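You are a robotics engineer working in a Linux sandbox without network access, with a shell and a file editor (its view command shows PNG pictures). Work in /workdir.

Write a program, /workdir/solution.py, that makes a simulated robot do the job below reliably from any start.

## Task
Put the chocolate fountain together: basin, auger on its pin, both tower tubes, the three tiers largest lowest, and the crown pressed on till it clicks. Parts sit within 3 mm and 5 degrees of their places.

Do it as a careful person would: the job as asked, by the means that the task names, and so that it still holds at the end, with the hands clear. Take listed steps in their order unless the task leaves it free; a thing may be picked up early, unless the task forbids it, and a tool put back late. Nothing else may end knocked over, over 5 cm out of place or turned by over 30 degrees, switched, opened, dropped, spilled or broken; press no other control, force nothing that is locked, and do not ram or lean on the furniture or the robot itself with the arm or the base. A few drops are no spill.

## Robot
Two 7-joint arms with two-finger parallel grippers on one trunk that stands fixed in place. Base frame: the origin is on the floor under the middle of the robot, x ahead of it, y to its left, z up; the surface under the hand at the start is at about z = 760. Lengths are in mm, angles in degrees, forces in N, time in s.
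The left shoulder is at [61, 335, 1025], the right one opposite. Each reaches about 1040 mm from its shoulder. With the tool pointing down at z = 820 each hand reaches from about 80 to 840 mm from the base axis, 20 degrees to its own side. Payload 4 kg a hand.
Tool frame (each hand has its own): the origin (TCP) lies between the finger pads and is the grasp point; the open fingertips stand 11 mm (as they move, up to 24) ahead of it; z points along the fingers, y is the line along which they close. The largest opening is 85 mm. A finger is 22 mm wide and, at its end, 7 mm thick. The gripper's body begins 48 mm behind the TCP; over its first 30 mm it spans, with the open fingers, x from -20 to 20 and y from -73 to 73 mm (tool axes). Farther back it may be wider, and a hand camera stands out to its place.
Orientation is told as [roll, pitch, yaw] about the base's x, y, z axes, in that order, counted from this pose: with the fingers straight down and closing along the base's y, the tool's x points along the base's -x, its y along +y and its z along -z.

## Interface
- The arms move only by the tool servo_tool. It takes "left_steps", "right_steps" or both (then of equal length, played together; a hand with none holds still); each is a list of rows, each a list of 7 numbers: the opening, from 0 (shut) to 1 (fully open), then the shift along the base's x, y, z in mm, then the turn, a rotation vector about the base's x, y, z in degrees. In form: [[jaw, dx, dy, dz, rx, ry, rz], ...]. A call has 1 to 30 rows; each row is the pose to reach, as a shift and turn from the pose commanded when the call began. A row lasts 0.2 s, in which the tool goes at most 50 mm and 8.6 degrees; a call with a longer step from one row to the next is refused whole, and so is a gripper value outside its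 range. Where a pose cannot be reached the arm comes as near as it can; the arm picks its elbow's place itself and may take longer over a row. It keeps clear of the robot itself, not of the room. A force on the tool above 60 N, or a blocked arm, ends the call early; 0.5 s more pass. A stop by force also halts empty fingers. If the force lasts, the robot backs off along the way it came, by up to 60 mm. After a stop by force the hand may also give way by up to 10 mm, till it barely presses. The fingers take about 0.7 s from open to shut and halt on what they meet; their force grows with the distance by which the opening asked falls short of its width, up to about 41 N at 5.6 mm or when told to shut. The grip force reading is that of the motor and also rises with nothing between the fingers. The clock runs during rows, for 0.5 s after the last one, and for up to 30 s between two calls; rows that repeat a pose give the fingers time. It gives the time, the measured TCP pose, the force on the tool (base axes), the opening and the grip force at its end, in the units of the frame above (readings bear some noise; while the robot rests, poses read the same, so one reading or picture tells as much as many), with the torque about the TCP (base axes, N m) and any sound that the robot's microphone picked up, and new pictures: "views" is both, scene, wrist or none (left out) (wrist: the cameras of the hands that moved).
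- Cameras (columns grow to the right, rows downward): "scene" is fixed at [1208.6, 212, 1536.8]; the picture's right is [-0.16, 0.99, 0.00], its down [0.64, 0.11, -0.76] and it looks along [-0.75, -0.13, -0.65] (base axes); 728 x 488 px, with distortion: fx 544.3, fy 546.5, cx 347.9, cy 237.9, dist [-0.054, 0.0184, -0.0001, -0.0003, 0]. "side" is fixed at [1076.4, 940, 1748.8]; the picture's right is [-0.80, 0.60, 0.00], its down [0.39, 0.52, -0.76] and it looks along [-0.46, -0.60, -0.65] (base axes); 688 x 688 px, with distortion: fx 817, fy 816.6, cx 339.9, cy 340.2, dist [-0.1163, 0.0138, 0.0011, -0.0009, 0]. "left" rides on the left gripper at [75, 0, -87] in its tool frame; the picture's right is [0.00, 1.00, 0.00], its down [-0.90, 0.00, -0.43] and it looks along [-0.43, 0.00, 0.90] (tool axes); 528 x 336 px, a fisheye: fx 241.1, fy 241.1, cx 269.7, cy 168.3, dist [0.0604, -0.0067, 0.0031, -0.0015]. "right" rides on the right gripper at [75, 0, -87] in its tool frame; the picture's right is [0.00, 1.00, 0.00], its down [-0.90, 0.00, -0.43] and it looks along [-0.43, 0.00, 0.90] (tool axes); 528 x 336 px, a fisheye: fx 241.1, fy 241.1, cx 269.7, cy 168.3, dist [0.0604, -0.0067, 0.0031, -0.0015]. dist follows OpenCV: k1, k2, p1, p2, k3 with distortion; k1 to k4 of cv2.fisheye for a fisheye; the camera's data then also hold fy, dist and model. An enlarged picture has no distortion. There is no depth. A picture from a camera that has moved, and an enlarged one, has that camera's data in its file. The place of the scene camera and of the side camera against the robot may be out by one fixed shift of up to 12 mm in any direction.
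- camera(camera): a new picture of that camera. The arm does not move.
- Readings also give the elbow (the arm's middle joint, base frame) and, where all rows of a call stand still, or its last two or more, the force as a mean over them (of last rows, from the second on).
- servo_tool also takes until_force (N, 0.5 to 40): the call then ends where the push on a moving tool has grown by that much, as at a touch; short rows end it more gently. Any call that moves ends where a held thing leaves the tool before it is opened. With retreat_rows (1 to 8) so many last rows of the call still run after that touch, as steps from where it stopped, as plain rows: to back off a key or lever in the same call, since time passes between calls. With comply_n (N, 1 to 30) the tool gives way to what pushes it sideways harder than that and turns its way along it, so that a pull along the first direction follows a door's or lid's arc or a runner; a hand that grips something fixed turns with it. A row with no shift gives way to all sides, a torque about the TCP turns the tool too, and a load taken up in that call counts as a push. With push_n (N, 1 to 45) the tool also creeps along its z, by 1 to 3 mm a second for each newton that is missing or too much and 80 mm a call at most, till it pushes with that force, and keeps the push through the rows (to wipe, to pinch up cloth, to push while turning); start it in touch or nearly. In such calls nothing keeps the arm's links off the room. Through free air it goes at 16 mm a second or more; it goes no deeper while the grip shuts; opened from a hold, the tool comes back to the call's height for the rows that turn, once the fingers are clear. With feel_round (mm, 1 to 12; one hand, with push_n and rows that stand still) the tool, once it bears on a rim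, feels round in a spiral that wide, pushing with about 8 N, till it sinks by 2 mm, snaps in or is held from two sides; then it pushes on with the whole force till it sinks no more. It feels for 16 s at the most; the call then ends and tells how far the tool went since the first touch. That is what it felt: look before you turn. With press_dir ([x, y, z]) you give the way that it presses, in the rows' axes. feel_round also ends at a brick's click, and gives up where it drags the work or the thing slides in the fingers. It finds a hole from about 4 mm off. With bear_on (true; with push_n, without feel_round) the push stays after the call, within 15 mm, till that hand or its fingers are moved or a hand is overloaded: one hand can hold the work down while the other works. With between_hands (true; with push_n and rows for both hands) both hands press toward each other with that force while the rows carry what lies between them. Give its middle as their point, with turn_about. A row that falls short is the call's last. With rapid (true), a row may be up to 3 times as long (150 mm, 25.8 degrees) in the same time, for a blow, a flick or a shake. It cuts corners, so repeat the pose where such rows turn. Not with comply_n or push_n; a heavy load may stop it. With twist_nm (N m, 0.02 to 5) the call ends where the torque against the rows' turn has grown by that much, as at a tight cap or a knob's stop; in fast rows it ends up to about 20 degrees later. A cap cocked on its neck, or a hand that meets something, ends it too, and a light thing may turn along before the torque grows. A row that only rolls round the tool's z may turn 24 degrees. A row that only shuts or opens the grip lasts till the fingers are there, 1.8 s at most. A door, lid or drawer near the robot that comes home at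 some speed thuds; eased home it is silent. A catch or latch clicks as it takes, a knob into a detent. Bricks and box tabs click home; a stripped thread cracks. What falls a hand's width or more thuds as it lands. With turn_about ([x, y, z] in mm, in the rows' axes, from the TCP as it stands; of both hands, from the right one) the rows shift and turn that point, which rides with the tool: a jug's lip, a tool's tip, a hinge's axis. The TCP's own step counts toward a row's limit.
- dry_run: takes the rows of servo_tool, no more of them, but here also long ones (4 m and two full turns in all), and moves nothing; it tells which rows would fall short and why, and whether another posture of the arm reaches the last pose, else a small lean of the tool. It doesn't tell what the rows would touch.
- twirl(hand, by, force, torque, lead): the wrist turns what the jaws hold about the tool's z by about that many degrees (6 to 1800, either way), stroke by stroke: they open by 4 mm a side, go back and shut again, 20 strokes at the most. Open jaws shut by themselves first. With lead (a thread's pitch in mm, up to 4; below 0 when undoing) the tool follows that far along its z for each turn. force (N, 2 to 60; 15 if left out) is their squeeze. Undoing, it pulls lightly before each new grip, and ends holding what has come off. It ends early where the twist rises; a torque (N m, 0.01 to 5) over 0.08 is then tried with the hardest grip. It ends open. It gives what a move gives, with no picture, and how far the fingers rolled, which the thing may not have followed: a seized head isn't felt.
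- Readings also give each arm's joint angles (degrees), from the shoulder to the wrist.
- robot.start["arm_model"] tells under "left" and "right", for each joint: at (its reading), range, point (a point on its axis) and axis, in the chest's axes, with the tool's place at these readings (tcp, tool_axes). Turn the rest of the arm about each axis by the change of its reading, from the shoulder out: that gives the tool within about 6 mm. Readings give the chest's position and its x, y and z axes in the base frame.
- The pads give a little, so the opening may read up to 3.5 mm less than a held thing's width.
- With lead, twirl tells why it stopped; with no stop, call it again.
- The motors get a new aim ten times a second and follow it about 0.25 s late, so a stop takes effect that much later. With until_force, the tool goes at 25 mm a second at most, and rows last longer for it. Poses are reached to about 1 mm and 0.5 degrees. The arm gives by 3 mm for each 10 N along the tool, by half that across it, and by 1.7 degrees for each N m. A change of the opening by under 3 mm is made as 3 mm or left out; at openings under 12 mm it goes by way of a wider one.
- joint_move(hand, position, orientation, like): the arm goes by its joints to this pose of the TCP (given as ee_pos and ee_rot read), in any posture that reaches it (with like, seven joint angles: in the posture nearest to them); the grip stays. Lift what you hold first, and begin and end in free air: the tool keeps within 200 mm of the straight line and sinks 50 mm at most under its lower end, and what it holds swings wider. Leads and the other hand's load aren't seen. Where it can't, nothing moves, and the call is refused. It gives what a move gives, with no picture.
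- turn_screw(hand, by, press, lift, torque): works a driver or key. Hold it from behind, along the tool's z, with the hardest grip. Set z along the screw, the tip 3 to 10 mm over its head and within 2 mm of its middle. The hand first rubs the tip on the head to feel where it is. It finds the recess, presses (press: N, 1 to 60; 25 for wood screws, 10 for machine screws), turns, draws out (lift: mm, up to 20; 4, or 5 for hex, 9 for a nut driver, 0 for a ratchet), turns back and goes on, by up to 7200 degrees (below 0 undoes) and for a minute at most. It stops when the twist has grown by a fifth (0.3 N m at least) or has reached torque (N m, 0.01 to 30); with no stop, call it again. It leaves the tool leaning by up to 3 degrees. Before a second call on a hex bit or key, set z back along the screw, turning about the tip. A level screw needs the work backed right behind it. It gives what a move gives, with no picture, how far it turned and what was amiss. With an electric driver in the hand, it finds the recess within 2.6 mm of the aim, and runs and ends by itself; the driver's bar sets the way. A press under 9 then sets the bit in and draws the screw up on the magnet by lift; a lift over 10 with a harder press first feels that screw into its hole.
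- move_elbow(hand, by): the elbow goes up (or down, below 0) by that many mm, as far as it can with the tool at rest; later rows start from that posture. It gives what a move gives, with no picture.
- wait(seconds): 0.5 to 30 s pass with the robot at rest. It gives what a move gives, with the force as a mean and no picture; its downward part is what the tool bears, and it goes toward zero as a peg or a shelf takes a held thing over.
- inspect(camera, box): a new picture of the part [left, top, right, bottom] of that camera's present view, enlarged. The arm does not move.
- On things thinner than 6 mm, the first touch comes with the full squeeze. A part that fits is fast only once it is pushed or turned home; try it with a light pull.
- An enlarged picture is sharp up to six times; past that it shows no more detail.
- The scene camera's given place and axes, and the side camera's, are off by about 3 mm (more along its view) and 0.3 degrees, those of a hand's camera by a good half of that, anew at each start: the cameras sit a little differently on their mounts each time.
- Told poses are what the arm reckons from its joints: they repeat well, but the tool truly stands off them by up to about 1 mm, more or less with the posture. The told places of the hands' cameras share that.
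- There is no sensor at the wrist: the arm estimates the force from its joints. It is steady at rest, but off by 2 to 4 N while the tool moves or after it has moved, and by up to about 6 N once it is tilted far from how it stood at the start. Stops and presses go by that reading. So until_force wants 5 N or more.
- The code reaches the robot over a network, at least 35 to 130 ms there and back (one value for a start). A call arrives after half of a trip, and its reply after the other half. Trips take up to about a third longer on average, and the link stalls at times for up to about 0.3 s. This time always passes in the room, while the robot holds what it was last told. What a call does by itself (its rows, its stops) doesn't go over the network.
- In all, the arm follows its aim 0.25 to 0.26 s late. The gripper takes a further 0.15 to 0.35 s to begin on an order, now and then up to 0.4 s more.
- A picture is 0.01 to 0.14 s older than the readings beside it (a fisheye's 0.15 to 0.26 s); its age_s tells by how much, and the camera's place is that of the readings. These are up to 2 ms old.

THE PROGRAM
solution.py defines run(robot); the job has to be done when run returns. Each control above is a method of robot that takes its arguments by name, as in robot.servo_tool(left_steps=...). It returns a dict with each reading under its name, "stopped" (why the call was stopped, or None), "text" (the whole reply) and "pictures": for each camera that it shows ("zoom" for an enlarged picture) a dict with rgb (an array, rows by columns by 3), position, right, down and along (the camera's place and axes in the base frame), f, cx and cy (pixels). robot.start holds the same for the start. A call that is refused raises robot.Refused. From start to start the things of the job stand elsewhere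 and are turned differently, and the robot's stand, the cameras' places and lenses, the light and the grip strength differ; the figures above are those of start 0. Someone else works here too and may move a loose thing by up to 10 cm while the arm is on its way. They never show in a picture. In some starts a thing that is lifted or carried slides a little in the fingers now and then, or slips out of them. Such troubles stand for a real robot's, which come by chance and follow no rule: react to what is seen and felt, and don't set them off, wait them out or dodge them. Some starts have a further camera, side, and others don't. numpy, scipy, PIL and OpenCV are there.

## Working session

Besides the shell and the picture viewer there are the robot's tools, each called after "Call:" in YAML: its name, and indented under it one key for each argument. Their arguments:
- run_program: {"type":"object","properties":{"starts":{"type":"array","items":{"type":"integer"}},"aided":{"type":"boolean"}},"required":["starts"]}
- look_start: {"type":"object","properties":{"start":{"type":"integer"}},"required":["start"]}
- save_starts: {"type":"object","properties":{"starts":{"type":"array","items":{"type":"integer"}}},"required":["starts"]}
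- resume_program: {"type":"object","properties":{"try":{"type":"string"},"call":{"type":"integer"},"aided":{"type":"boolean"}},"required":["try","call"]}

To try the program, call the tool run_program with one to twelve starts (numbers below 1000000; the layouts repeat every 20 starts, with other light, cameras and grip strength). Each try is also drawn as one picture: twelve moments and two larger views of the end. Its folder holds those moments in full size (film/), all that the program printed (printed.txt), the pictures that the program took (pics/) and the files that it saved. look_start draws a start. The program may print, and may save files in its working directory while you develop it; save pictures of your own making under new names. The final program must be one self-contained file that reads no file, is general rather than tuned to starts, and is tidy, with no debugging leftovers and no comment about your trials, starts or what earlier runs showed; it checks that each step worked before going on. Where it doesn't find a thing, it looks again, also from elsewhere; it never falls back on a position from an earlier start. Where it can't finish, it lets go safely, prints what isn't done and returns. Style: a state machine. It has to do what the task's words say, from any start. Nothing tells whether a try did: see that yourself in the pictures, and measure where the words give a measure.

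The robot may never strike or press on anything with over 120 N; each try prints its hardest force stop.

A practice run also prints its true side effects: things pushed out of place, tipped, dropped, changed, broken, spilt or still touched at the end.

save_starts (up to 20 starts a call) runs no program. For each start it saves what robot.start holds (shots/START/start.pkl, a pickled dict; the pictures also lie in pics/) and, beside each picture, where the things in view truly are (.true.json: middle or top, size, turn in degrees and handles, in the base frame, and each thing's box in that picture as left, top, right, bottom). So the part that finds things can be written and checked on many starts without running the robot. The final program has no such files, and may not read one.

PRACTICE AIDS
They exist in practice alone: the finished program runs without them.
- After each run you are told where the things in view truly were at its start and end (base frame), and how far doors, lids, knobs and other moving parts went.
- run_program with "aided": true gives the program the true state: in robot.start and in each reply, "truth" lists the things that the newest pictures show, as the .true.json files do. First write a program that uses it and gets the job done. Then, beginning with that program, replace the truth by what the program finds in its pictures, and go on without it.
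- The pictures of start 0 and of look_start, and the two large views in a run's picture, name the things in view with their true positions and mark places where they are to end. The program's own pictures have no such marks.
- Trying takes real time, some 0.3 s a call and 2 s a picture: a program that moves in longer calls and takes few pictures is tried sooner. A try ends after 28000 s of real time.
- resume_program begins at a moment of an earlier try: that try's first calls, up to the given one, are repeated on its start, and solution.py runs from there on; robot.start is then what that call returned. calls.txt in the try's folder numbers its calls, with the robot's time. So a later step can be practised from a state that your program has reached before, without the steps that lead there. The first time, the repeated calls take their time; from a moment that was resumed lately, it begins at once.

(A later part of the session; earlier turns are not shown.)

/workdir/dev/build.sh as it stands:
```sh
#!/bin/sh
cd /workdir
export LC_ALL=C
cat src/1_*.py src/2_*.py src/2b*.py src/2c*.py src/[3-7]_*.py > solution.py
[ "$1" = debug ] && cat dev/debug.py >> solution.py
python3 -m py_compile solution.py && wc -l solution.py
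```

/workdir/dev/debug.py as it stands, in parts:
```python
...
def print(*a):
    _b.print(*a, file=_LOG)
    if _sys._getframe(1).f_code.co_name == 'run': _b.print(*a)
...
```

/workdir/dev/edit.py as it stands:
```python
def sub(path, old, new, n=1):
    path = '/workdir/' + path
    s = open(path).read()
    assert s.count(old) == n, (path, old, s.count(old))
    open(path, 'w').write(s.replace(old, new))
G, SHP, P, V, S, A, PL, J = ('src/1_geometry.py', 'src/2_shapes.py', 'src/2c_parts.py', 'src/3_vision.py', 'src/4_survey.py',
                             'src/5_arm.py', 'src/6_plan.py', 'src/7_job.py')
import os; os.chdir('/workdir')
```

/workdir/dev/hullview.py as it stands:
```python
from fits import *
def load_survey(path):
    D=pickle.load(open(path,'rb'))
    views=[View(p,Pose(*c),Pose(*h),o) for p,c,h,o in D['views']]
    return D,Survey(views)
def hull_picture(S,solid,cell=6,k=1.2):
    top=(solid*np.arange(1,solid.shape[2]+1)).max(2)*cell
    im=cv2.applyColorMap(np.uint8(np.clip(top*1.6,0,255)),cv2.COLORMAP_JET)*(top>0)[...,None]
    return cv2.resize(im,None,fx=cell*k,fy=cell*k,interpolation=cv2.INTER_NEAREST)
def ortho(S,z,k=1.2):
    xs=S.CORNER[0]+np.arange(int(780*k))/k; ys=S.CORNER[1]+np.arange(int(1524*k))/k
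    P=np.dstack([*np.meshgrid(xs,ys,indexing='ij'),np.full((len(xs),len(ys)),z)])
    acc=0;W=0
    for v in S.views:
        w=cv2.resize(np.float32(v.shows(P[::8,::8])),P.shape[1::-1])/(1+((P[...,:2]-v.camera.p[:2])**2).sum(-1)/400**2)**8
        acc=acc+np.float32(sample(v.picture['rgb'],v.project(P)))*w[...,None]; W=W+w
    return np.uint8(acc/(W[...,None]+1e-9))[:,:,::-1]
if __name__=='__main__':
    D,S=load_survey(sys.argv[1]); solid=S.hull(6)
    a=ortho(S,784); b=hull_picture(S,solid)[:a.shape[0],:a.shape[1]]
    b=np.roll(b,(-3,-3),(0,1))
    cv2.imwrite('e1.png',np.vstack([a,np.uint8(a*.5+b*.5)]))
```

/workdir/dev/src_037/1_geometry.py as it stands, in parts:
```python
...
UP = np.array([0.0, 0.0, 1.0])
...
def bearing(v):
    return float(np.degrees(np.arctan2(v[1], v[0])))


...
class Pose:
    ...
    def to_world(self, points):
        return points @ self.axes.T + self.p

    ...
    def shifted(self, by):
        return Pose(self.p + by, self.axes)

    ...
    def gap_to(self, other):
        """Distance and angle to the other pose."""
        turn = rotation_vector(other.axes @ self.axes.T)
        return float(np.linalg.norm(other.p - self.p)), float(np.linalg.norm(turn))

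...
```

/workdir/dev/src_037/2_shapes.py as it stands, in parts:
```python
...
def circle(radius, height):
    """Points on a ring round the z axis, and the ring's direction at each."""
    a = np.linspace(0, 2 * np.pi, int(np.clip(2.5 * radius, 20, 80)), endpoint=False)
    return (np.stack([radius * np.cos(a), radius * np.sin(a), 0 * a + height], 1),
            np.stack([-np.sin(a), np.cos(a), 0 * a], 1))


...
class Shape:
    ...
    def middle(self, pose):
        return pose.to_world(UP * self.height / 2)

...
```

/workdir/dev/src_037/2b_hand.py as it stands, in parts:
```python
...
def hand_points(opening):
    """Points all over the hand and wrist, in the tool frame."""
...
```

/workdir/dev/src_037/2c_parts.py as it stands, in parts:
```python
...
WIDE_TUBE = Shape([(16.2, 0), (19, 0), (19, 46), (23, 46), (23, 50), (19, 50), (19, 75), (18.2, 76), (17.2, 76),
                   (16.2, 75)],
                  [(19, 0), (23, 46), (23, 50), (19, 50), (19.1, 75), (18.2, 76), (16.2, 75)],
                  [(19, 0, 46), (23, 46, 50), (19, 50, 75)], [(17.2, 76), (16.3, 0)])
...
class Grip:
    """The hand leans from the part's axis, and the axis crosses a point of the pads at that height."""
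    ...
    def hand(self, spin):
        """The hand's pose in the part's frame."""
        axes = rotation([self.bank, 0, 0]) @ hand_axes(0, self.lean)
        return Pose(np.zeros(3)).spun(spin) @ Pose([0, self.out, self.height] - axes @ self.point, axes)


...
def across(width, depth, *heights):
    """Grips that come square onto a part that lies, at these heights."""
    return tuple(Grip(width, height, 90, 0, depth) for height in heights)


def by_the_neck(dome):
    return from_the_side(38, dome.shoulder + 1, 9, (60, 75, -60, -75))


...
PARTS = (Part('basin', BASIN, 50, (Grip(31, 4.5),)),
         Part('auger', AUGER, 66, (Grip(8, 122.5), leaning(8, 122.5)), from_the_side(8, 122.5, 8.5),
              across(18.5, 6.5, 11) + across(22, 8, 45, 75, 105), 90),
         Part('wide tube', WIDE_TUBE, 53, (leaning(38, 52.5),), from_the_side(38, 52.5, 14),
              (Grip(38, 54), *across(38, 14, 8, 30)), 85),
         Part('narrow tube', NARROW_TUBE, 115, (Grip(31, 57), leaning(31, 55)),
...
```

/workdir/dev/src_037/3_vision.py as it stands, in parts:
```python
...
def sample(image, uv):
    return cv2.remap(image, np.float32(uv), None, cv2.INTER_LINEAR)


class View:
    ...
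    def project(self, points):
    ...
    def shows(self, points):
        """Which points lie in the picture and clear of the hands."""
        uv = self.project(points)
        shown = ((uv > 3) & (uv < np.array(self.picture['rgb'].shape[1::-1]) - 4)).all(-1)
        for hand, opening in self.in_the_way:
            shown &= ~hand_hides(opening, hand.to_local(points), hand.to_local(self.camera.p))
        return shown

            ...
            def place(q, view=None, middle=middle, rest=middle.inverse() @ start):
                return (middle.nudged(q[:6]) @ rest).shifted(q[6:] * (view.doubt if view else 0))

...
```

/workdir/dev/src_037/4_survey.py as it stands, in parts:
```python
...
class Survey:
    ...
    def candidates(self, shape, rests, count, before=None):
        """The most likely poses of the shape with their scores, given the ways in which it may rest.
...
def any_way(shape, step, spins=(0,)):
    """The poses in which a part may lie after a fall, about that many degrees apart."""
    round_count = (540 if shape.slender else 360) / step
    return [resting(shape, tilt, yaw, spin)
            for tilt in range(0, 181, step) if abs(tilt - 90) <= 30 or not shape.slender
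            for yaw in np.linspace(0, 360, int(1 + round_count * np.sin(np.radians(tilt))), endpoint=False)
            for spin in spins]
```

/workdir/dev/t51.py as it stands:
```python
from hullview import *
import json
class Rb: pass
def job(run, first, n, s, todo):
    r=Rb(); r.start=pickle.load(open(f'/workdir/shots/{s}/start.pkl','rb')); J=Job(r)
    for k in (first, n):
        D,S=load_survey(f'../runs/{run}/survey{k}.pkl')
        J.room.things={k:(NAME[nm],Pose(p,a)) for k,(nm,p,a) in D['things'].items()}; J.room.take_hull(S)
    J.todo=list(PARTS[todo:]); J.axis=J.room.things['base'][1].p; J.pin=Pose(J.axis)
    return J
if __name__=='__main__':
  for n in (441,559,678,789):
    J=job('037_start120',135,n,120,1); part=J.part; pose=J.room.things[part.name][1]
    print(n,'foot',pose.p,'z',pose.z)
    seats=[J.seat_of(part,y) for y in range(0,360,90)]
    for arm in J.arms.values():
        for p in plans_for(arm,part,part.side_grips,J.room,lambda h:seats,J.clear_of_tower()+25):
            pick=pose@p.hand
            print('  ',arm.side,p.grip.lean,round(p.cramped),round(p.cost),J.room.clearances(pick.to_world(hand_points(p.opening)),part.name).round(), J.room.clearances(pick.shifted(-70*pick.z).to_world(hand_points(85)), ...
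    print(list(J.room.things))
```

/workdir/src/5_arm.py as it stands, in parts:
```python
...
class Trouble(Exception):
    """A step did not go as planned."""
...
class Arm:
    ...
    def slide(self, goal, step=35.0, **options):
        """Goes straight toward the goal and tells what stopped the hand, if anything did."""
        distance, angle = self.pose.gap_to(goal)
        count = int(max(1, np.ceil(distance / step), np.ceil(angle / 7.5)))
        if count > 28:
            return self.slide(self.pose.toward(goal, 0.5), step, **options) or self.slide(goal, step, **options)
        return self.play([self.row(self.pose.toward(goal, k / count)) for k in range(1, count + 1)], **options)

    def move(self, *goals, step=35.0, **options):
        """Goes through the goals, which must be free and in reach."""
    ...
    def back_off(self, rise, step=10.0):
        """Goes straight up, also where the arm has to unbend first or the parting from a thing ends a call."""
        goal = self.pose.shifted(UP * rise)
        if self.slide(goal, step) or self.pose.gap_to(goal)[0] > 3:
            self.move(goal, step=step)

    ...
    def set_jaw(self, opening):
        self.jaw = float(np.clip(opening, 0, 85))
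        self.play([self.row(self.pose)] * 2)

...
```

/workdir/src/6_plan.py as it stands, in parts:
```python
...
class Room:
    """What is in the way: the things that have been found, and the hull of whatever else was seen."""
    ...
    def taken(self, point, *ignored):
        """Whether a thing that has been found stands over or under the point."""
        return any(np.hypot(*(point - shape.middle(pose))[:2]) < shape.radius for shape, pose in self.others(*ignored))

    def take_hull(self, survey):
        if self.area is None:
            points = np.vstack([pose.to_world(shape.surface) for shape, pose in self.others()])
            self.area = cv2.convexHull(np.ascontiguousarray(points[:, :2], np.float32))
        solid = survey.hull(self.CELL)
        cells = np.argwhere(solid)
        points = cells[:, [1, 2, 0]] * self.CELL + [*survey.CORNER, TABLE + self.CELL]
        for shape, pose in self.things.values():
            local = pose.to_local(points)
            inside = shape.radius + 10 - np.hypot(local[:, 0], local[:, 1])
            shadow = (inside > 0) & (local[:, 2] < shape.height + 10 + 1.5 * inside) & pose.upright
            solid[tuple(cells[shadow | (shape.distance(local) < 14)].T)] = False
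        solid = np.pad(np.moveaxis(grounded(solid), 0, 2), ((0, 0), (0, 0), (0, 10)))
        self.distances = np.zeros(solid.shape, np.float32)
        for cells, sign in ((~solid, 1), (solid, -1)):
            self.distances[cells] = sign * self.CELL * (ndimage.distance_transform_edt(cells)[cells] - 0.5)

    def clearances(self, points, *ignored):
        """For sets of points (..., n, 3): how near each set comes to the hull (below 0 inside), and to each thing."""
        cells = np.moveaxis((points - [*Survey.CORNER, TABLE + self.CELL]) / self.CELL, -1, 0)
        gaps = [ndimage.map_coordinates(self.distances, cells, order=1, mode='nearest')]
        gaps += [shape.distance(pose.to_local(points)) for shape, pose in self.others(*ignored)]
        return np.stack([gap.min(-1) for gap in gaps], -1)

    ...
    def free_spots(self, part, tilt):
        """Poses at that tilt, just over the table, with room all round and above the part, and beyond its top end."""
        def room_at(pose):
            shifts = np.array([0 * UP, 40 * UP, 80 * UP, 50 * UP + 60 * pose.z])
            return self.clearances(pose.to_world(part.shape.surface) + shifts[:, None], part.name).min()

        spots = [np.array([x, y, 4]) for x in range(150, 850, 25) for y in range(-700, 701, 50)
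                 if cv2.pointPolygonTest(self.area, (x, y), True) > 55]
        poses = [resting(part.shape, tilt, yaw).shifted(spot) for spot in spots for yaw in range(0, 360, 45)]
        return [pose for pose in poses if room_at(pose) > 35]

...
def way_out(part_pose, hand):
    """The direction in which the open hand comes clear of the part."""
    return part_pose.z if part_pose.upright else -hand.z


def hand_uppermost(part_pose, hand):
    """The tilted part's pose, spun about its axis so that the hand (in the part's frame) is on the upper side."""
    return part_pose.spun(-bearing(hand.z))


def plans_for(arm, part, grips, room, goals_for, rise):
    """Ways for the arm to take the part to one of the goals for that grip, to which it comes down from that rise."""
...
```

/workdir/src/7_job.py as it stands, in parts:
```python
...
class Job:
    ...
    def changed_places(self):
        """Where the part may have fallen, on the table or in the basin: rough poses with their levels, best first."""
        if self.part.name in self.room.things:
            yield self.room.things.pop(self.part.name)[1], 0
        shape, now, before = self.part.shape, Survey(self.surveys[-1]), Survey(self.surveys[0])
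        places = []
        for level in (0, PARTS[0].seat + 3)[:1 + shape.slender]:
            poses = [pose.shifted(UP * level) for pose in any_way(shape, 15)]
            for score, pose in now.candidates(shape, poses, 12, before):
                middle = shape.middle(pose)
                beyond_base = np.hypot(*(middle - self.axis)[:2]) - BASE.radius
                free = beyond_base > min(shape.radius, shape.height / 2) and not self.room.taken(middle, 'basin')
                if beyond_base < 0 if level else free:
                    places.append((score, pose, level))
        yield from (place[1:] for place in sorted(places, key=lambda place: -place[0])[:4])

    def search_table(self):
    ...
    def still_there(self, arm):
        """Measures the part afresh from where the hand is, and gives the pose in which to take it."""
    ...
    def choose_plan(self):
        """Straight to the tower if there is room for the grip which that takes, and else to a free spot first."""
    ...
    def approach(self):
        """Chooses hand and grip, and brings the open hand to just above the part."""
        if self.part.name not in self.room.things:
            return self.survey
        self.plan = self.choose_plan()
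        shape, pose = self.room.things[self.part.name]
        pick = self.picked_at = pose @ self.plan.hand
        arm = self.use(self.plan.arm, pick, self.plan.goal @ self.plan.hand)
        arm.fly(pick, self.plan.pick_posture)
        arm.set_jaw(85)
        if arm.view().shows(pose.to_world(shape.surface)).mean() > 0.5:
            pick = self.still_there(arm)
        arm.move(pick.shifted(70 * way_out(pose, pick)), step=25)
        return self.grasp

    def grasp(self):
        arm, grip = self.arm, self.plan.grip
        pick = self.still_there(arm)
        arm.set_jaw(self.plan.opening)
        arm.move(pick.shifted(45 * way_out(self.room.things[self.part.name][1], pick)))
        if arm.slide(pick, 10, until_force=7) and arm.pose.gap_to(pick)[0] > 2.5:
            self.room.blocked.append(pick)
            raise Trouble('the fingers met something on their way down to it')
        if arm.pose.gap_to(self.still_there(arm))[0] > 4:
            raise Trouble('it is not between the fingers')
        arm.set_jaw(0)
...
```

```bash
cd /workdir/dev; cat > t53.py <<'E'
from t51 import *
P='../runs/039_start141/pics/'
fs=sorted(glob.glob(P+'*.png'),key=lambda f:int(os.path.basename(f).split('_')[0]))
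z=[f for f in fs if 'zoom' in f and 528<=int(os.path.basename(f).split('_')[0])<=545]
print(z)
ims=[cv2.resize(cv2.imread(f),(420,420)) for f in z[:3]]
D,S=load_survey('../runs/039_start141/survey521.pkl')
R=Room(); R.things={k:(NAME[nm],Pose(p,a)) for k,(nm,p,a) in D['things'].items()}; R.take_hull(S)
solid=R.distances<0
k=3
xs=np.arange(480,790,1/k); ys=np.arange(-220,90,1/k)
G=np.dstack([*np.meshgrid(xs,ys,indexing='ij'),np.full((len(xs),len(ys)),784.)])
acc=0;W=0
for v in S.views:
    w=np.float32(v.shows(G))/(1+((G[...,:2]-v.camera.p[:2])**2).sum(-1)/400**2)**8
    acc=acc+np.float32(sample(v.picture['rgb'],v.project(G)))*w[...,None]; W=W+w
a=np.uint8(acc/(W[...,None]+1e-9))[:,:,::-1]
top=(solid*np.arange(1,solid.shape[2]+1)).max(2)*6
ii=np.int32(np.round((G[...,0]-120)/6)); jj=np.int32(np.round((G[...,1]+762)/6)); t=top[ii,jj]
b=cv2.applyColorMap(np.uint8(np.clip(t*4,0,255)),cv2.COLORMAP_JET)*(t>0)[...,None]
b=np.uint8(a*.5+b*.5)
pose=R.things['wide tube'][1]; print(pose.p,pose.z)
for g in PARTS[2].side_grips+PARTS[2].spare_grips[1:]:
    h=g.hand(bearing(pose.axes[2])+(0 if g.lean>0 else 180)); 
    best=min((pose@g.hand(s) for s in np.arange(0,360,15)+bearing(pose.axes[2])),key=lambda p:p.z[2])
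    print(g, best.p, [R.clearances(best.to_world(hand_points(o)),'wide tube').round()[:3] for o in (48,60)])
g=PARTS[2].side_grips[3]; best=min((pose@g.hand(s) for s in np.arange(0,360,15)+bearing(pose.axes[2])),key=lambda p:p.z[2])
for p in best.to_world(hand_points(60)):
    if p[2]<790: cv2.circle(b,(int((p[1]+220)*k),int((p[0]-480)*k)),2,(255,255,255),-1)
cv2.imwrite('e1.png',np.vstack([cv2.resize(np.hstack([a,b]),(1260,630)),np.hstack(ims+[0*ims[0]]*(3-len(ims)))]))
E
python t53.py
```

```text
['../runs/039_start141/pics/530_zoom.png', '../runs/039_start141/pics/533_zoom.png', '../runs/039_start141/pics/536_zoom.png', '../runs/039_start141/pics/540_zoom.png', '../runs/039_start141/pics/543_zoom.png']
[619.25 -17.97 778.98] [ 0.   -1.    0.09]
Grip(width=38, height=np.float64(66.93375672974064), lean=60, across=0, back=np.float64(9.814954576223638), out=0.0, bank=0.0) [619.53 -90.21 796.54] [array([-6., 52., 78.]), array([-7., 51., 78.])]
Grip(width=38, height=np.float64(66.11361888788431), lean=75, across=0, back=np.float64(11.546425408998813), out=0.0, bank=0.0) [619.51 -85.84 795.8 ] [array([-6., 43., 78.]), array([-6., 41., 78.])]
Grip(width=38, height=np.float64(63.5), lean=90, across=0, back=np.float64(14.0), out=0.0, bank=0.0) [619.49 -80.48 793.27] [array([-5., 34., 77.]), array([-6., 30., 77.])]
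Grip(width=38, height=np.float64(66.93375672974064), lean=-60, across=0, back=np.float64(9.814954576223638), out=0.0, bank=0.0) [619.53 -90.21 796.54] [array([-6., 52., 78.]), array([-7., 51., 78.])]
Grip(width=38, height=np.float64(66.11361888788431), lean=-75, across=0, back=np.float64(11.546425408998813), out=0.0, bank=0.0) [619.51 -85.84 795.8 ] [array([-6., 43., 77.]), array([-6., 41., 77.])]
Grip(width=38, height=8, lean=90, across=0, back=14, out=0.0, bank=0.0) [619.28 -25.18 788.53] [array([-5.,  0., 42.]), array([-7.,  0., 42.])]
Grip(width=38, height=30, lean=90, across=0, back=14, out=0.0, bank=0.0) [619.36 -47.1  790.41] [array([-6., 10., 52.]), array([-8.,  5., 52.])]
```

View /workdir/dev/e1.png

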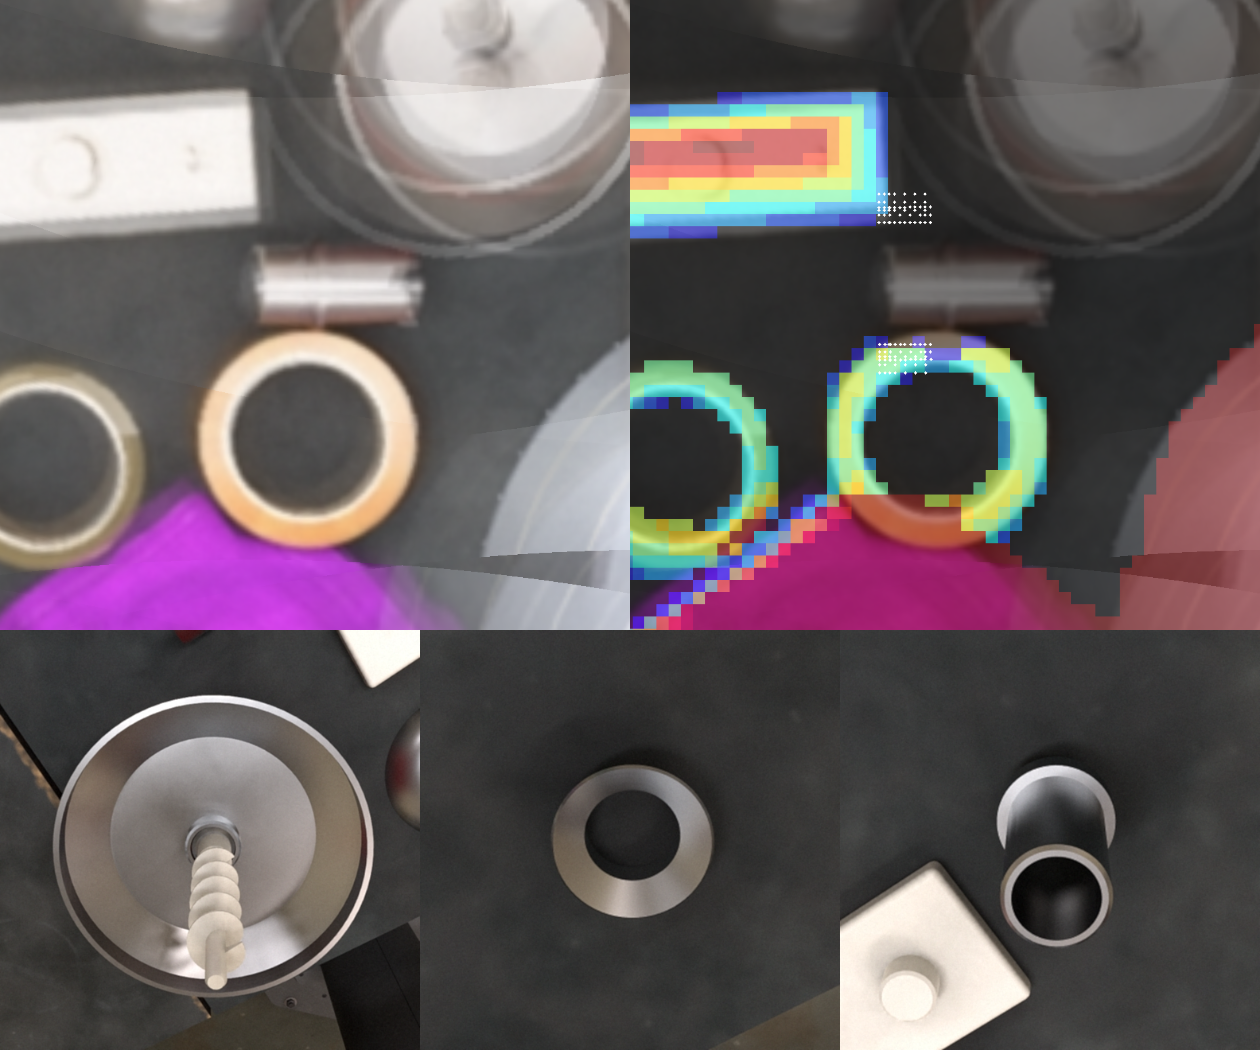

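```bash
cd /workdir; for d in runs/021_* runs/03[5679]_*; do [ -f $d/log.txt ] && grep -q "left the tool\|slipped out" $d/printed.txt && { echo "== $d"; grep -E "left the tool'|^[a-z ]+: |plan " $d/log.txt | grep -A4 -E "left the tool'" | grep -v "^--" | grep -v "stopped in row.*commanded" | sed -E 's/\[[^]]*\] \[[^]]*\] ([0-9]+ [0-9]+)$/\1/; s/F \[.*//' | cut -c1-110; }; done
```

```text
== runs/021_start100
   #193 servo_tool [569.4, -77.3, 1019.1] 
   plan right (8, 122, 0, 0, 0) 30.0  0 1
   plan right (38, 52, 45, -11, 0) 60.0  3 18
   plan right (31, 57, 0, 0, 0) 53.0  0 11
== runs/021_start101
   #379 servo_tool [464.6, -142.0, 841.3] 
   plan right (38, 18, 0, 0, 0) 60.0  0 22
   plan right (54, 9, 0, 0, 0) 76.0  0 3
== runs/021_start105
   #303 servo_tool [426.5, 354.8, 856.3] 
   plan left (46, 22, 45, -11, 0) 68.0  0 38
   plan right (38, 20, 45, -11, 0) 60.0  0 23
   plan right (38, 18, 0, 0, 0) 60.0  0 22
== runs/035_start111
   #152 servo_tool [577.7, 326.0, 946.6] 
   plan left (31, 4, 0, 0, 0, 0, 0) 53.0  0 25
   plan right (8, 122, 0, 0, 0, 0, 0) 30.0  0 7
   plan right (38, 52, 45, -11, 0, 0, 0) 60.0  41 57
== runs/035_start114
   #252 servo_tool [517.6, 97.1, 871.4] 
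   plan left (38, 52, 45, -11, 0, 0, 0) 60.0  0 16
   plan right (31, 57, 0, 0, 0, 0, 0) 53.0  0 21
   plan left (46, 22, 45, -11, 0, 0, 0) 68.0  0 52
== runs/036_start122
   #150 servo_tool [418.8, 253.3, 897.2] 
   plan left (31, 4, 0, 0, 0, 0, 0) 53.0  0 22
   plan right (8, 122, 0, 0, 0, 0, 0) 30.0  0 5
   plan right (38, 52, 45, -11, 0, 0, 0) 60.0  0 21
   #405 servo_tool [393.6, 546.8, 845.5] 
   plan left (46, 22, 45, -11, 0, 0, 0) 68.0  0 50
   #487 servo_tool [395.9, 548.1, 824.3] 
   plan left (46, 22, 45, -11, 0, 0, 0) 68.0  0 50
   plan right (38, 20, 45, -11, 0, 0, 0) 60.0  0 29
   plan right (38, 18, 0, 0, 0, 0, 0) 60.0  0 30
== runs/036_start129
   #232 servo_tool [477.2, -102.3, 1068.1] 
   plan right (38, 67, 60, 0, 10, 0, 0) 48.0  220 232
wide tube: the fingers met something on their way down to it
   plan right (38, 67, 60, 0, 10, 0, 0) 48.0  368 380
   #775 servo_tool [392.1, -328.4, 840.5] 
   plan right (38, 18, 0, 0, 0, 0, 0) 60.0  0 30
   plan right (54, 9, 0, 0, 0, 0, 0) 76.0  0 15
== runs/039_start129
   #234 servo_tool [520.9, -248.7, 916.5] 
   plan right (38, 30, 90, 0, 14, 0, 0) 60.0 ASIDE [ 448.23 -373.23  782.93] 23 32
   #334 servo_tool [468.7, -393.6, 888.4] 
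   plan right (38, 8, 90, 0, 14, 0, 0) 48.0 ASIDE [ 448.23 -373.23  782.93] 42 48
   plan right (38, 66, 75, 0, 12, 0, 0) 60.0  0 20
   plan right (31, 57, 0, 0, 0, 0, 0) 53.0  0 18
== runs/039_start141
   #323 servo_tool [537.4, -239.1, 1061.8] 
wide tube: it is nowhere to be seen
   plan right (38, 67, -60, 0, 10, 0, 0) 60.0  82 93
wide tube: the fingers met something on their way down to it
== runs/039_start143
   #425 servo_tool [418.8, -165.9, 830.8] 
   plan right (54, 21, 60, 0, 9, 0, 0) 76.0  82 102
== runs/039_start144
   #276 servo_tool [514.2, -343.8, 978.1] 
   plan right (31, 61, -75, 0, 9, 0, 0) 53.0  3 23
   plan left (46, 22, 45, -11, 0, 0, 0) 68.0  0 51
   #415 servo_tool [449.7, 250.5, 895.3] 
   plan left (46, 22, 45, -11, 0, 0, 0) 68.0  0 43
   plan right (38, 20, 45, -11, 0, 0, 0) 60.0  0 29
   plan right (38, 18, 0, 0, 0, 0, 0) 60.0  0 30
```

```bash
cd /workdir/dev; cat > t54.py <<'E'
from t51 import *
import time
run='039_start141'
D0,S0=load_survey(f'../runs/{run}/survey138.pkl')
for n in (398,512,610,738,845,943):
    D,S=load_survey(f'../runs/{run}/survey{n}.pkl'); R=Room(); R.things={k:(NAME[nm],Pose(p,a)) for k,(nm,p,a) in D['things'].items()}
    axis=R.things['base'][1].p; shape=WIDE_TUBE; out=[]; t0=time.time()
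    for level in (0,53):
        poses=[p.shifted(UP*level) for p in any_way(shape,15)]
        for score,pose in S.candidates(shape,poses,12,S0):
            m=shape.middle(pose); bb=np.hypot(*(m-axis)[:2])-70
            free=bb>min(shape.radius,shape.height/2) and not R.taken(m,'basin')
            if (bb<0 if level else free): out.append(f"{'B' if level else ''}({m[0]:.0f},{m[1]:.0f}){score:.2f}"+('*' if np.hypot(m[0]-620,m[1]+56)<20 else ''))
    print(n,' '.join(out),round(time.time()-t0))
E
python t54.py
```

```text
398 (800,-442)0.72 (748,638)0.68 (848,118)0.61 (788,598)0.60 (624,-50)0.56* (204,-546)0.55 (784,-230)0.49 (848,-390)0.46 (848,230)0.45 B(452,22)0.66 B(504,78)0.66 B(540,-26)0.53 37
512 (624,-54)0.69* (744,622)0.64 (560,-226)0.53 (872,286)0.49 (748,262)0.48 (824,-370)0.42 (896,-18)0.41 (808,538)0.41 (776,-522)0.38 B(452,38)0.69 B(556,42)0.67 B(484,74)0.64 B(528,-34)0.62 35
610 (624,-54)0.63* (560,-230)0.52 (556,-138)0.31 (496,330)0.30 (500,226)0.30 (424,278)0.29 B(452,38)0.70 B(480,74)0.66 B(516,82)0.65 B(488,-34)0.60 35
738 (800,-442)0.72 (748,638)0.68 (848,118)0.62 (788,598)0.60 (624,-50)0.59* (208,-546)0.55 (560,-230)0.52 (852,-410)0.50 (784,-222)0.49 (728,190)0.45 (848,230)0.44 B(500,78)0.65 B(452,18)0.65 38
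845 (620,-50)0.72* (744,622)0.59 (560,-226)0.54 (872,286)0.48 (752,266)0.45 (824,-370)0.42 (896,-18)0.41 (812,538)0.40 (820,278)0.40 (860,-342)0.39 B(452,38)0.70 B(544,66)0.68 B(484,74)0.65 B(516,-38)0.62 38
943 (620,-54)0.64* (560,-230)0.53 (556,-138)0.31 (496,330)0.30 (500,226)0.30 (480,170)0.29 (424,278)0.29 B(512,82)0.68 B(448,30)0.66 B(488,-34)0.61 39
```

```bash
cd /workdir/dev; cat rs.sh; echo ---; cat resume.py; echo ---; cat resume.json; echo ---; cat drops.py; echo ---; cat fallen.py | head -60; nproc; uptime
```

```text
cd /workdir; sh dev/build.sh debug; cat dev/resume.py >> solution.py; echo "$1" > dev/resume.json
---


# ---- practice: go on from an earlier try
def run(robot):
    import glob, json
    C = json.load(open('/workdir/dev/resume.json'))
    class R:
        def __getattr__(s, n): return getattr(robot, n)
    r = R(); r.start = dict(_pickle.load(open('/workdir/shots/7/start.pkl', 'rb')))
    r.start.update({k: v for k, v in robot.wait(seconds=0.5).items() if k != 'pictures'})
    r.start['pictures'] = {side: robot.camera(camera=side)['pictures'][side] for side in SIDE}
    spy = _Spy(r); _JOB.append(spy); job = Job(spy)
    D = _pickle.load(open(sorted(glob.glob(f"/workdir/runs/{C['try']}/survey*.pkl"), key=lambda f: int(f.split('survey')[-1][:-4]))[0], 'rb'))
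    views = [View(p, Pose(*c), Pose(*h), o) for p, c, h, o in D['views']]
    job.surveys = [views]
    for arm, view in zip(job.arms.values(), (views[0], views[-1])): arm.mount = view.hand.inverse() @ view.camera
    shapes = {_NAMES[id(s)]: s for s in [BASE] + [p.shape for p in PARTS]}
    job.room.area = cv2.convexHull(np.float32(np.vstack([Pose(p, a).to_world(shapes[n].surface)[:, :2] for n, p, a in D['things'].values()])))
    job.todo = list(PARTS[C['built']:]); job.set_axis(D['things']['base'][1]); job.pin = Pose(job.axis); job.tries = 1
    if C.get('order'):
        built = list(PARTS[:C['built']]); Job.built = property(lambda s: built)
        job.todo = [p for n in C['order'] for p in PARTS if p.name == n] + [p for p in job.todo if p.name not in C['order'] and p.name not in C.get('lost', [])]
        approach, next_part = Job.approach, Job.next_part
        def a(s):
            if s.part.name not in C['order']: return None
            if s.part in PARTS[len(built) + 1:] and s.part.name in s.room.things and s.room.things[s.part.name][1].z[2] > 0.99:
                _b.print(s.part.name, 'is upright'); s.todo.append(s.todo.pop(0)); C['order'].remove(s.todo[-1].name); s.tries = 1; return s.approach
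            return approach(s)
        def n(s): built.append(s.part); r = next_part(s); s.tries = 1; return r
        Job.approach, Job.next_part = a, n
    Job.TRIES = C.get('tries', 5)
    try: job.run()
    finally:
        _verdict(spy); _pickle.dump(_FITS, open('fits.pkl', 'wb'))
        print('calls', spy.n, 'cpu', round(_time.process_time()), 'MB', __import__('resource').getrusage(0).ru_maxrss // 1024)
---
{"try":"020_start3","built":1,"order":["auger"],"tries":6}
---


# ---- practice: let parts go in mid-air and record how they lie
def _pack(v): return dict(pic=dict(v.picture, rgb=cv2.imencode('.jpg', v.picture['rgb'], [1, 96])[1]), camera=(v.camera.p, v.camera.axes), hand=(v.hand.p, v.hand.axes), opening=v.in_the_way[0][1])
def _until(job, state, stop):
    while state and not stop(state): state = state()
    return state
def _drop(job, rng):
    arm = job.arm
    arm.move(arm.pose.shifted(UP * 20), step=8)
    rise = (206 if job.part.seat > 70 or job.part.shape is WIDE_TUBE else 84) + 25 - job.part.seat
    goal = job.hand_for(rise)
    way = [arm.pose] + job.room.way_across(arm, goal, job.load(), job.part.name, job.where_to_climb(goal))
    print('   way', [w.p.round() for w in way])
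    L = np.cumsum([0] + [a.gap_to(b)[0] for a, b in zip(way, way[1:])]); s = rng.uniform(0.15, 0.93) * L[-1]
    k = np.searchsorted(L, s)
    at = way[k - 1].toward(way[k], (s - L[k - 1]) / (L[k] - L[k - 1]))
    arm.move(*way[1:k], at, step=30)
    mid = Pose((arm.pose @ job.held).to_world(UP * job.part.shape.height / 2))
    for _ in range(10):
        a = rng.uniform(0, 2 * np.pi); tilt = rng.uniform(10, 45)
        pose = mid.nudged([0, 0, 0, tilt * np.cos(a), tilt * np.sin(a), 0]) @ mid.inverse() @ arm.pose
        pts = pose.to_world(job.load())
        if pts[:, 2].min() > TABLE + 10 and job.room.clearances(pts, job.part.name).min() > 8 and arm.can_follow([pose]): arm.move(pose); break
    else: tilt = 0
    arm.set_jaw(85); job.held = None
    arm.call('wait', seconds=3); arm.rise()
    return mid.p, tilt
def run(robot):
    spy = _Spy(robot); _JOB.append(spy); job = Job(spy)
    seed = int(abs(robot.start['left_ee_pos'][0] * 10 + robot.start['pictures']['left']['rgb'].sum())); rng = np.random.default_rng(seed)
    n = int(rng.choice([1, 1, 1, 3, 5])); print('BUILD', n); out = dict(drops={}, looks={})
    try:
        _until(job, job.survey, lambda s: len(job.built) == n)
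    except Trouble as t: print('trouble', t); return
    for part in list(job.todo):
        job.todo.remove(part); job.todo.insert(0, part)
        try:
            _until(job, job.approach, lambda s: s in (job.carry, job.survey))
            if job.held is None: continue
            out['drops'][part.name] = _drop(job, rng)
        except Trouble as t:
            print('trouble', part.name, t)
            job.arm.set_jaw(85); job.held = None; job.arm.rise(); out['drops'][part.name] = (job.arm.pose.p, -1)
        job.park(job.arm); spy.camera(camera='scene')
        t = _TRUTH[_NAMES[id(part.shape)]]
        job.room.things[part.name] = (part.shape, Pose(np.array(t['centre']) - UP * part.shape.height / 2))
        print('DROP', part.name, (out['drops'].get(part.name, (job.axis, 0))[0] - job.axis).round(), round(out['drops'].get(part.name, (0, 0))[1]), '->', (t['centre'] - job.axis).round(), t['tilt'])
    job.arm, views = None, []
    for side, arm in job.arms.items():
        job.use(arm).set_jaw(85)
        for x, y, yaw, lean in ((350, 450, 30, 0), (350, 150, 10, 0), (560, 170, 10, -15), (560, 450, 30, -15), (660, 310, 20, -20), (560, 450, 180, 0), (560, 150, 180, 0)):
            arm.fly(Pose([x - 35, (y + 50) * SIDE[side], 1085], hand_axes(yaw * SIDE[side], lean))); views.append(_pack(arm.look()))
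    for part in job.todo:
        t = _TRUTH[_NAMES[id(part.shape)]]
        _b.print(part.name, (out['drops'].get(part.name, (job.axis, 0))[0] - job.axis).round(), '->', (t['centre'] - job.axis).round(), t['tilt'])
        if t['centre'][2] < 750 or (t['tilt'] < 3 and t['foot_top_z'][0] < 762): continue
        middle = np.array([*(t['centre'][:2] + rng.normal(0, 6, 2)), TABLE + 20]); looks = []
        for yaw in (0, 120, 240):
            try:
                arm = job.arm_for(middle); pose, posture = arm.lookout(middle, (25, 35, 50), yaw + np.array([-30, 0, 30]))
                job.use(arm, pose).fly(pose, posture)
                looks.append(_pack(arm.look_at(BASIN if part.shape.slender else LARGE_TIER, Pose(middle - UP * 18), 15)))
            except Trouble as e: print('look', e)
        out['looks'][part.name] = (middle, looks)
    out.update(views=views, truth=dict(_TRUTH), axis=job.axis, built=[p.name for p in job.built], start={k: v for k, v in robot.start.items() if k != 'truth'})
    _pickle.dump(out, open('drops.pkl', 'wb'))
---
from hullview import *
PART={p.name:p for p in PARTS}; NM={id(v):k for k,v in SH.items()}
def unpack(d): return View(dict(d['pic'],rgb=cv2.imdecode(d['pic']['rgb'],1)),Pose(*d['camera']),Pose(*d['hand']),d['opening'])
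def samples(pat='020_*'):
    for f in sorted(glob.glob(f'/workdir/runs/{pat}/drops.pkl')):
        D=pickle.load(open(f,'rb'))
        for name,(middle,looks) in D['looks'].items():
            t=D['truth'][NM[id(PART[name].shape)]]
            if t['centre'][2]<900 and looks: yield f.split('/')[-2],D,PART[name],t,middle,[unpack(l) for l in looks]
if __name__=='__main__':
    ims=[]
    for run,D,part,t,middle,views in samples():
        print(run,part.name,t['centre'],t['tilt'],len(views))
        im=cv2.resize(views[0].picture['rgb'][:,:,::-1],(260,260),interpolation=cv2.INTER_AREA)
        cv2.putText(im,f"{run[9:]} {part.name} {t['tilt']}",(3,14),0,.5,(0,0,255),1); ims.append(im)
    while len(ims)%6: ims.append(ims[0]*0)
    cv2.imwrite('e1.png',np.vstack([np.hstack(ims[i:i+6]) for i in range(0,len(ims),6)]))
2
 05:39:07 up 21:59,  0 users,  load average: 0.17, 0.41, 0.22
```

```bash
cd /workdir; cat > dev/e71.py <<'E'
from edit import *
sub(J, '''        """Where the part may have fallen, on the table or in the basin: rough poses with their levels, best first."""
''', '''        """Where the part may have fallen, on the table or in the basin: rough poses with their levels, best first.

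        The basin and the clutter round the table's edge look changed in any case, so they count for less.
        """
''')
sub(J, "now.candidates(shape, poses, 12, before)", "now.candidates(shape, poses, 20, before)")
sub(J, '''                    places.append((score, pose, level))
        yield from (place[1:] for place in sorted(places, key=lambda place: -place[0])[:4])
''', '''                    outside = max(0, -self.room.depth_in_area(*middle[:2]))
                    places.append((score - 0.15 * (level > 0) - outside / 1000, pose, level))
        yield from (place[1:] for place in sorted(places, key=lambda place: -place[0])[:7])
''')
sub(PL, '''    def take_hull(self, survey):
''', '''    def depth_in_area(self, x, y):
        return cv2.pointPolygonTest(self.area, (float(x), float(y)), True)

    def take_hull(self, survey):
''')
sub(PL, "if cv2.pointPolygonTest(self.area, (x, y), True) > 55]", "if self.depth_in_area(x, y) > 55]")
sub(J, '''        pick = self.still_there(arm)
        arm.set_jaw(self.plan.opening)
        arm.move(pick.shifted(45 * way_out(self.room.things[self.part.name][1], pick)))
        if arm.slide(pick, 10, until_force=7) and arm.pose.gap_to(pick)[0] > 2.5:
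            self.room.blocked.append(pick)
            raise Trouble('the fingers met something on their way down to it')
        if arm.pose.gap_to(self.still_there(arm))[0] > 4:
''', '''        pick = self.still_there(arm)
        pose = self.room.things[self.part.name][1]
        arm.set_jaw(self.plan.opening)
        arm.move(pick.shifted(45 * way_out(pose, pick)))
        stopped = arm.slide(pick, 10, until_force=7)
        short, slack = arm.pose.gap_to(pick)[0], 4
        if stopped and short > 2.5:
            self.room.blocked.append(pick)
            if pose.upright or short > grip.back + 3:
                raise Trouble('the fingers met something on their way down to it')
            arm.back_off(3)     # from here their tips still reach round a part that lies
            slack += short + 3
        if arm.pose.gap_to(self.still_there(arm))[0] > slack:
''')
sub(P, '''def by_the_neck(dome):
''', '''def by_the_ends(tube):
    """A grip for a tube that lies with its side against something."""
    return Grip(tube.height, tube.height / 2, 90, 0, 8, bank=90)


def by_the_neck(dome):
''')
sub(P, "(Grip(38, 54), *across(38, 14, 8, 30)), 85),", "(Grip(38, 54), *across(38, 14, 8, 30), by_the_ends(WIDE_TUBE)), 85),")
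E
python dev/e71.py; cd dev; cat > t55.py <<'E'
from t51 import *
import time
for run,first,n in (('039_start141',138,521),('036_start129',None,None)):
    ns=sorted(int(f.split('survey')[-1][:-4]) for f in glob.glob(f'../runs/{run}/survey*.pkl')); print(ns)
    J=job(run,ns[0],n or ns[1],120,2)
    if 'wide tube' not in J.room.things: J=job(run,ns[0],ns[2],120,2)
    part=J.part; pose=J.room.things[part.name][1]; print(pose.p,pose.z,J.axis)
    p=J.choose_plan(); print(p.arm.side,p.grip,p.cramped,p.cost,p.aside,p.goal.p,(pose@p.hand).z)
    spots=J.room.free_spots(part,85); print(len(spots))
    for arm in J.arms.values():
      for p in plans_for(arm,part,part.spare_grips[-1:],J.room,lambda h:[hand_uppermost(s,h) for s in spots],40):
        pick=pose@p.hand; print('  ',arm.side,round(p.cramped),round(p.cost),pick.z,J.room.clearances(pick.to_world(hand_points(p.opening)),part.name).round())
E
python t55.py
```

```text
[138, 225, 398, 512, 521, 610, 648, 738, 845, 854, 943, 972]
[619.25 -17.97 778.98] [ 0.   -1.    0.09] [504.38  20.43 760.  ]
right Grip(width=np.float64(76.0), height=np.float64(38.0), lean=90, across=0, back=8, out=0.0, bank=90) 20.52037759673317 34.81527170778395 True [437.14 200.   782.93] [ 0.   -0.09 -1.  ]
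58
   left 21 32 [ 0.   -0.09 -1.  ] [15. 29. 60.  7. 78. 79. 80. 79. 80.]
   left 182 194 [ 0.26 -0.08 -0.96] [18. 19. 27.  0. 78. 79. 80. 79. 80.]
   left 360 372 [ 0.5  -0.07 -0.86] [16.  7. 14.  0. 78. 79. 78. 78. 80.]
   right 21 32 [ 0.   -0.09 -1.  ] [15. 29. 60.  7. 78. 79. 80. 79. 80.]
   right 182 194 [ 0.26 -0.08 -0.96] [18. 19. 27.  0. 78. 79. 80. 79. 80.]
   right 360 374 [ 0.5  -0.07 -0.86] [16.  7. 14.  0. 78. 79. 78. 78. 80.]
[132, 309, 318, 415, 424, 509, 518, 598, 607, 834]
[ 460.56 -130.7   778.53] [-0.99  0.08  0.1 ] [454.87 -28.85 760.  ]
right Grip(width=np.float64(76.0), height=np.float64(38.0), lean=90, across=0, back=8, out=0.0, bank=90) 29.185764451697324 44.68338055919781 True [ 512.86 -400.    782.93] [-0.07  0.27 -0.96]
61
   left 185 198 [-0.1   0.01 -1.  ] [14. 18.  0. 34. 78. 80. 79. 79. 25.]
   left 360 373 [-0.11 -0.25 -0.96] [15.  9.  0.  4. 78. 80. 79. 79. 27.]
   left 541 554 [-0.12 -0.7  -0.7 ] [19.  0.  0.  0. 78. 79. 79. 78. 30.]
   right 29 42 [-0.07  0.27 -0.96] [ 6. 22. 12. 60. 78. 80. 79. 79. 24.]
   right 75 87 [-0.04  0.51 -0.86] [ 0. 22. 23. 78. 78. 79. 79. 55. 17.]
   right 89 101 [-0.01  0.71 -0.7 ] [ 0. 24. 32. 78. 78. 79. 79. 23.  5.]
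```

```bash
cd /workdir; sh dev/rs.sh '{"try":"039_start141","built":2,"order":["wide tube"],"tries":6}'; sed -n '230,237p' runs/036_start129/calls.txt
```

```text
1821 solution.py
230 438.8 s servo_tool
231 440.4 s servo_tool
232 442.0 s servo_tool
233 443.0 s wait
234 444.8 s servo_tool
235 445.9 s servo_tool
236 455.4 s joint_move
237 456.3 s servo_tool
```

Call:
resume_program:
  try: "039_start141"
  call: 326

```text
start 141: the program ran to its end; ended at 1363 s after 253 calls; force stops 0; side effects: none; picture: runs/040_start141/film.png
truly, at the start (base frame, mm): fountain basin middle [505.0, 246.0, 778.0], turned 161.0 degrees; auger middle [558.0, -128.0, 842.0], turned -86.0 degrees; wide tower tube middle [540.0, -230.0, 810.0], turned 61.0 degrees; large fountain tier middle [476.0, 472.0, 779.0], turned -66.0 degrees; narrow tower tube middle [595.0, -323.0, 804.0], turned -159.0 degrees; medium fountain tier middle [454.0, -127.0, 780.0], turned -89.0 degrees; small fountain tier middle [437.0, -251.0, 777.0], turned 144.0 degrees; fountain crown middle [463.0, -429.0, 771.0], turned 31.0 degrees; chocolate fountain base middle [505.0, 20.0, 802.0], turned -90.0 degrees; drying stand middle [562.0, -188.0, 773.0], turned -86.0 degrees; spray bottle trigger middle [728.0, -408.0, 985.0], turned to -0.0 degrees (shut 0.0, open 20.0); turntable plate middle [762.0, 170.0, 871.0], turned to -0.0 degrees (shut 0.0, open 360.0)
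truly, at the end (base frame, mm): fountain basin middle [505.0, 21.0, 828.0], turned 176.0 degrees; auger middle [505.0, 20.0, 896.0], turned -90.0 degrees; wide tower tube middle [505.0, 20.0, 851.0], turned 21.0 degrees; large fountain tier middle [476.0, 472.0, 779.0], turned -66.0 degrees; narrow tower tube middle [595.0, -323.0, 804.0], turned -159.0 degrees; medium fountain tier middle [454.0, -127.0, 780.0], turned -89.0 degrees; small fountain tier middle [437.0, -251.0, 777.0], turned 144.0 degrees; fountain crown middle [463.0, -429.0, 771.0], turned 31.0 degrees; spray bottle trigger middle [728.0, -408.0, 985.0], turned to -0.0 degrees (shut 0.0, open 20.0); chocolate fountain base middle [505.0, 20.0, 802.0], turned -90.0 degrees; brown tape roll middle [696.0, -70.0, 772.0], turned 110.0 degrees; drying stand middle [562.0, -187.0, 773.0], turned -86.0 degrees; turntable plate middle [762.0, 170.0, 871.0], turned to -0.0 degrees (shut 0.0, open 360.0); spray bottle middle [710.0, -440.0, 895.0], turned -120.0 degrees; clear tape roll middle [710.0, -200.0, 772.0], turned 110.0 degrees; cake turntable middle [762.0, 170.0, 807.0], turned 90.0 degrees
truly, parts that move: spray bottle trigger turns from 0 (shut) to 20 (open) degrees: -0 at the start, -0 to -0 on the way, -0 at the end; turntable plate turns from 0 (shut) to 360 (open) degrees: -0 at the start, -0 to -0 on the way, -0 at the end
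Not done: narrow tube, large tier, medium tier, small tier, crown
calls 250 cpu 290 MB 393
```

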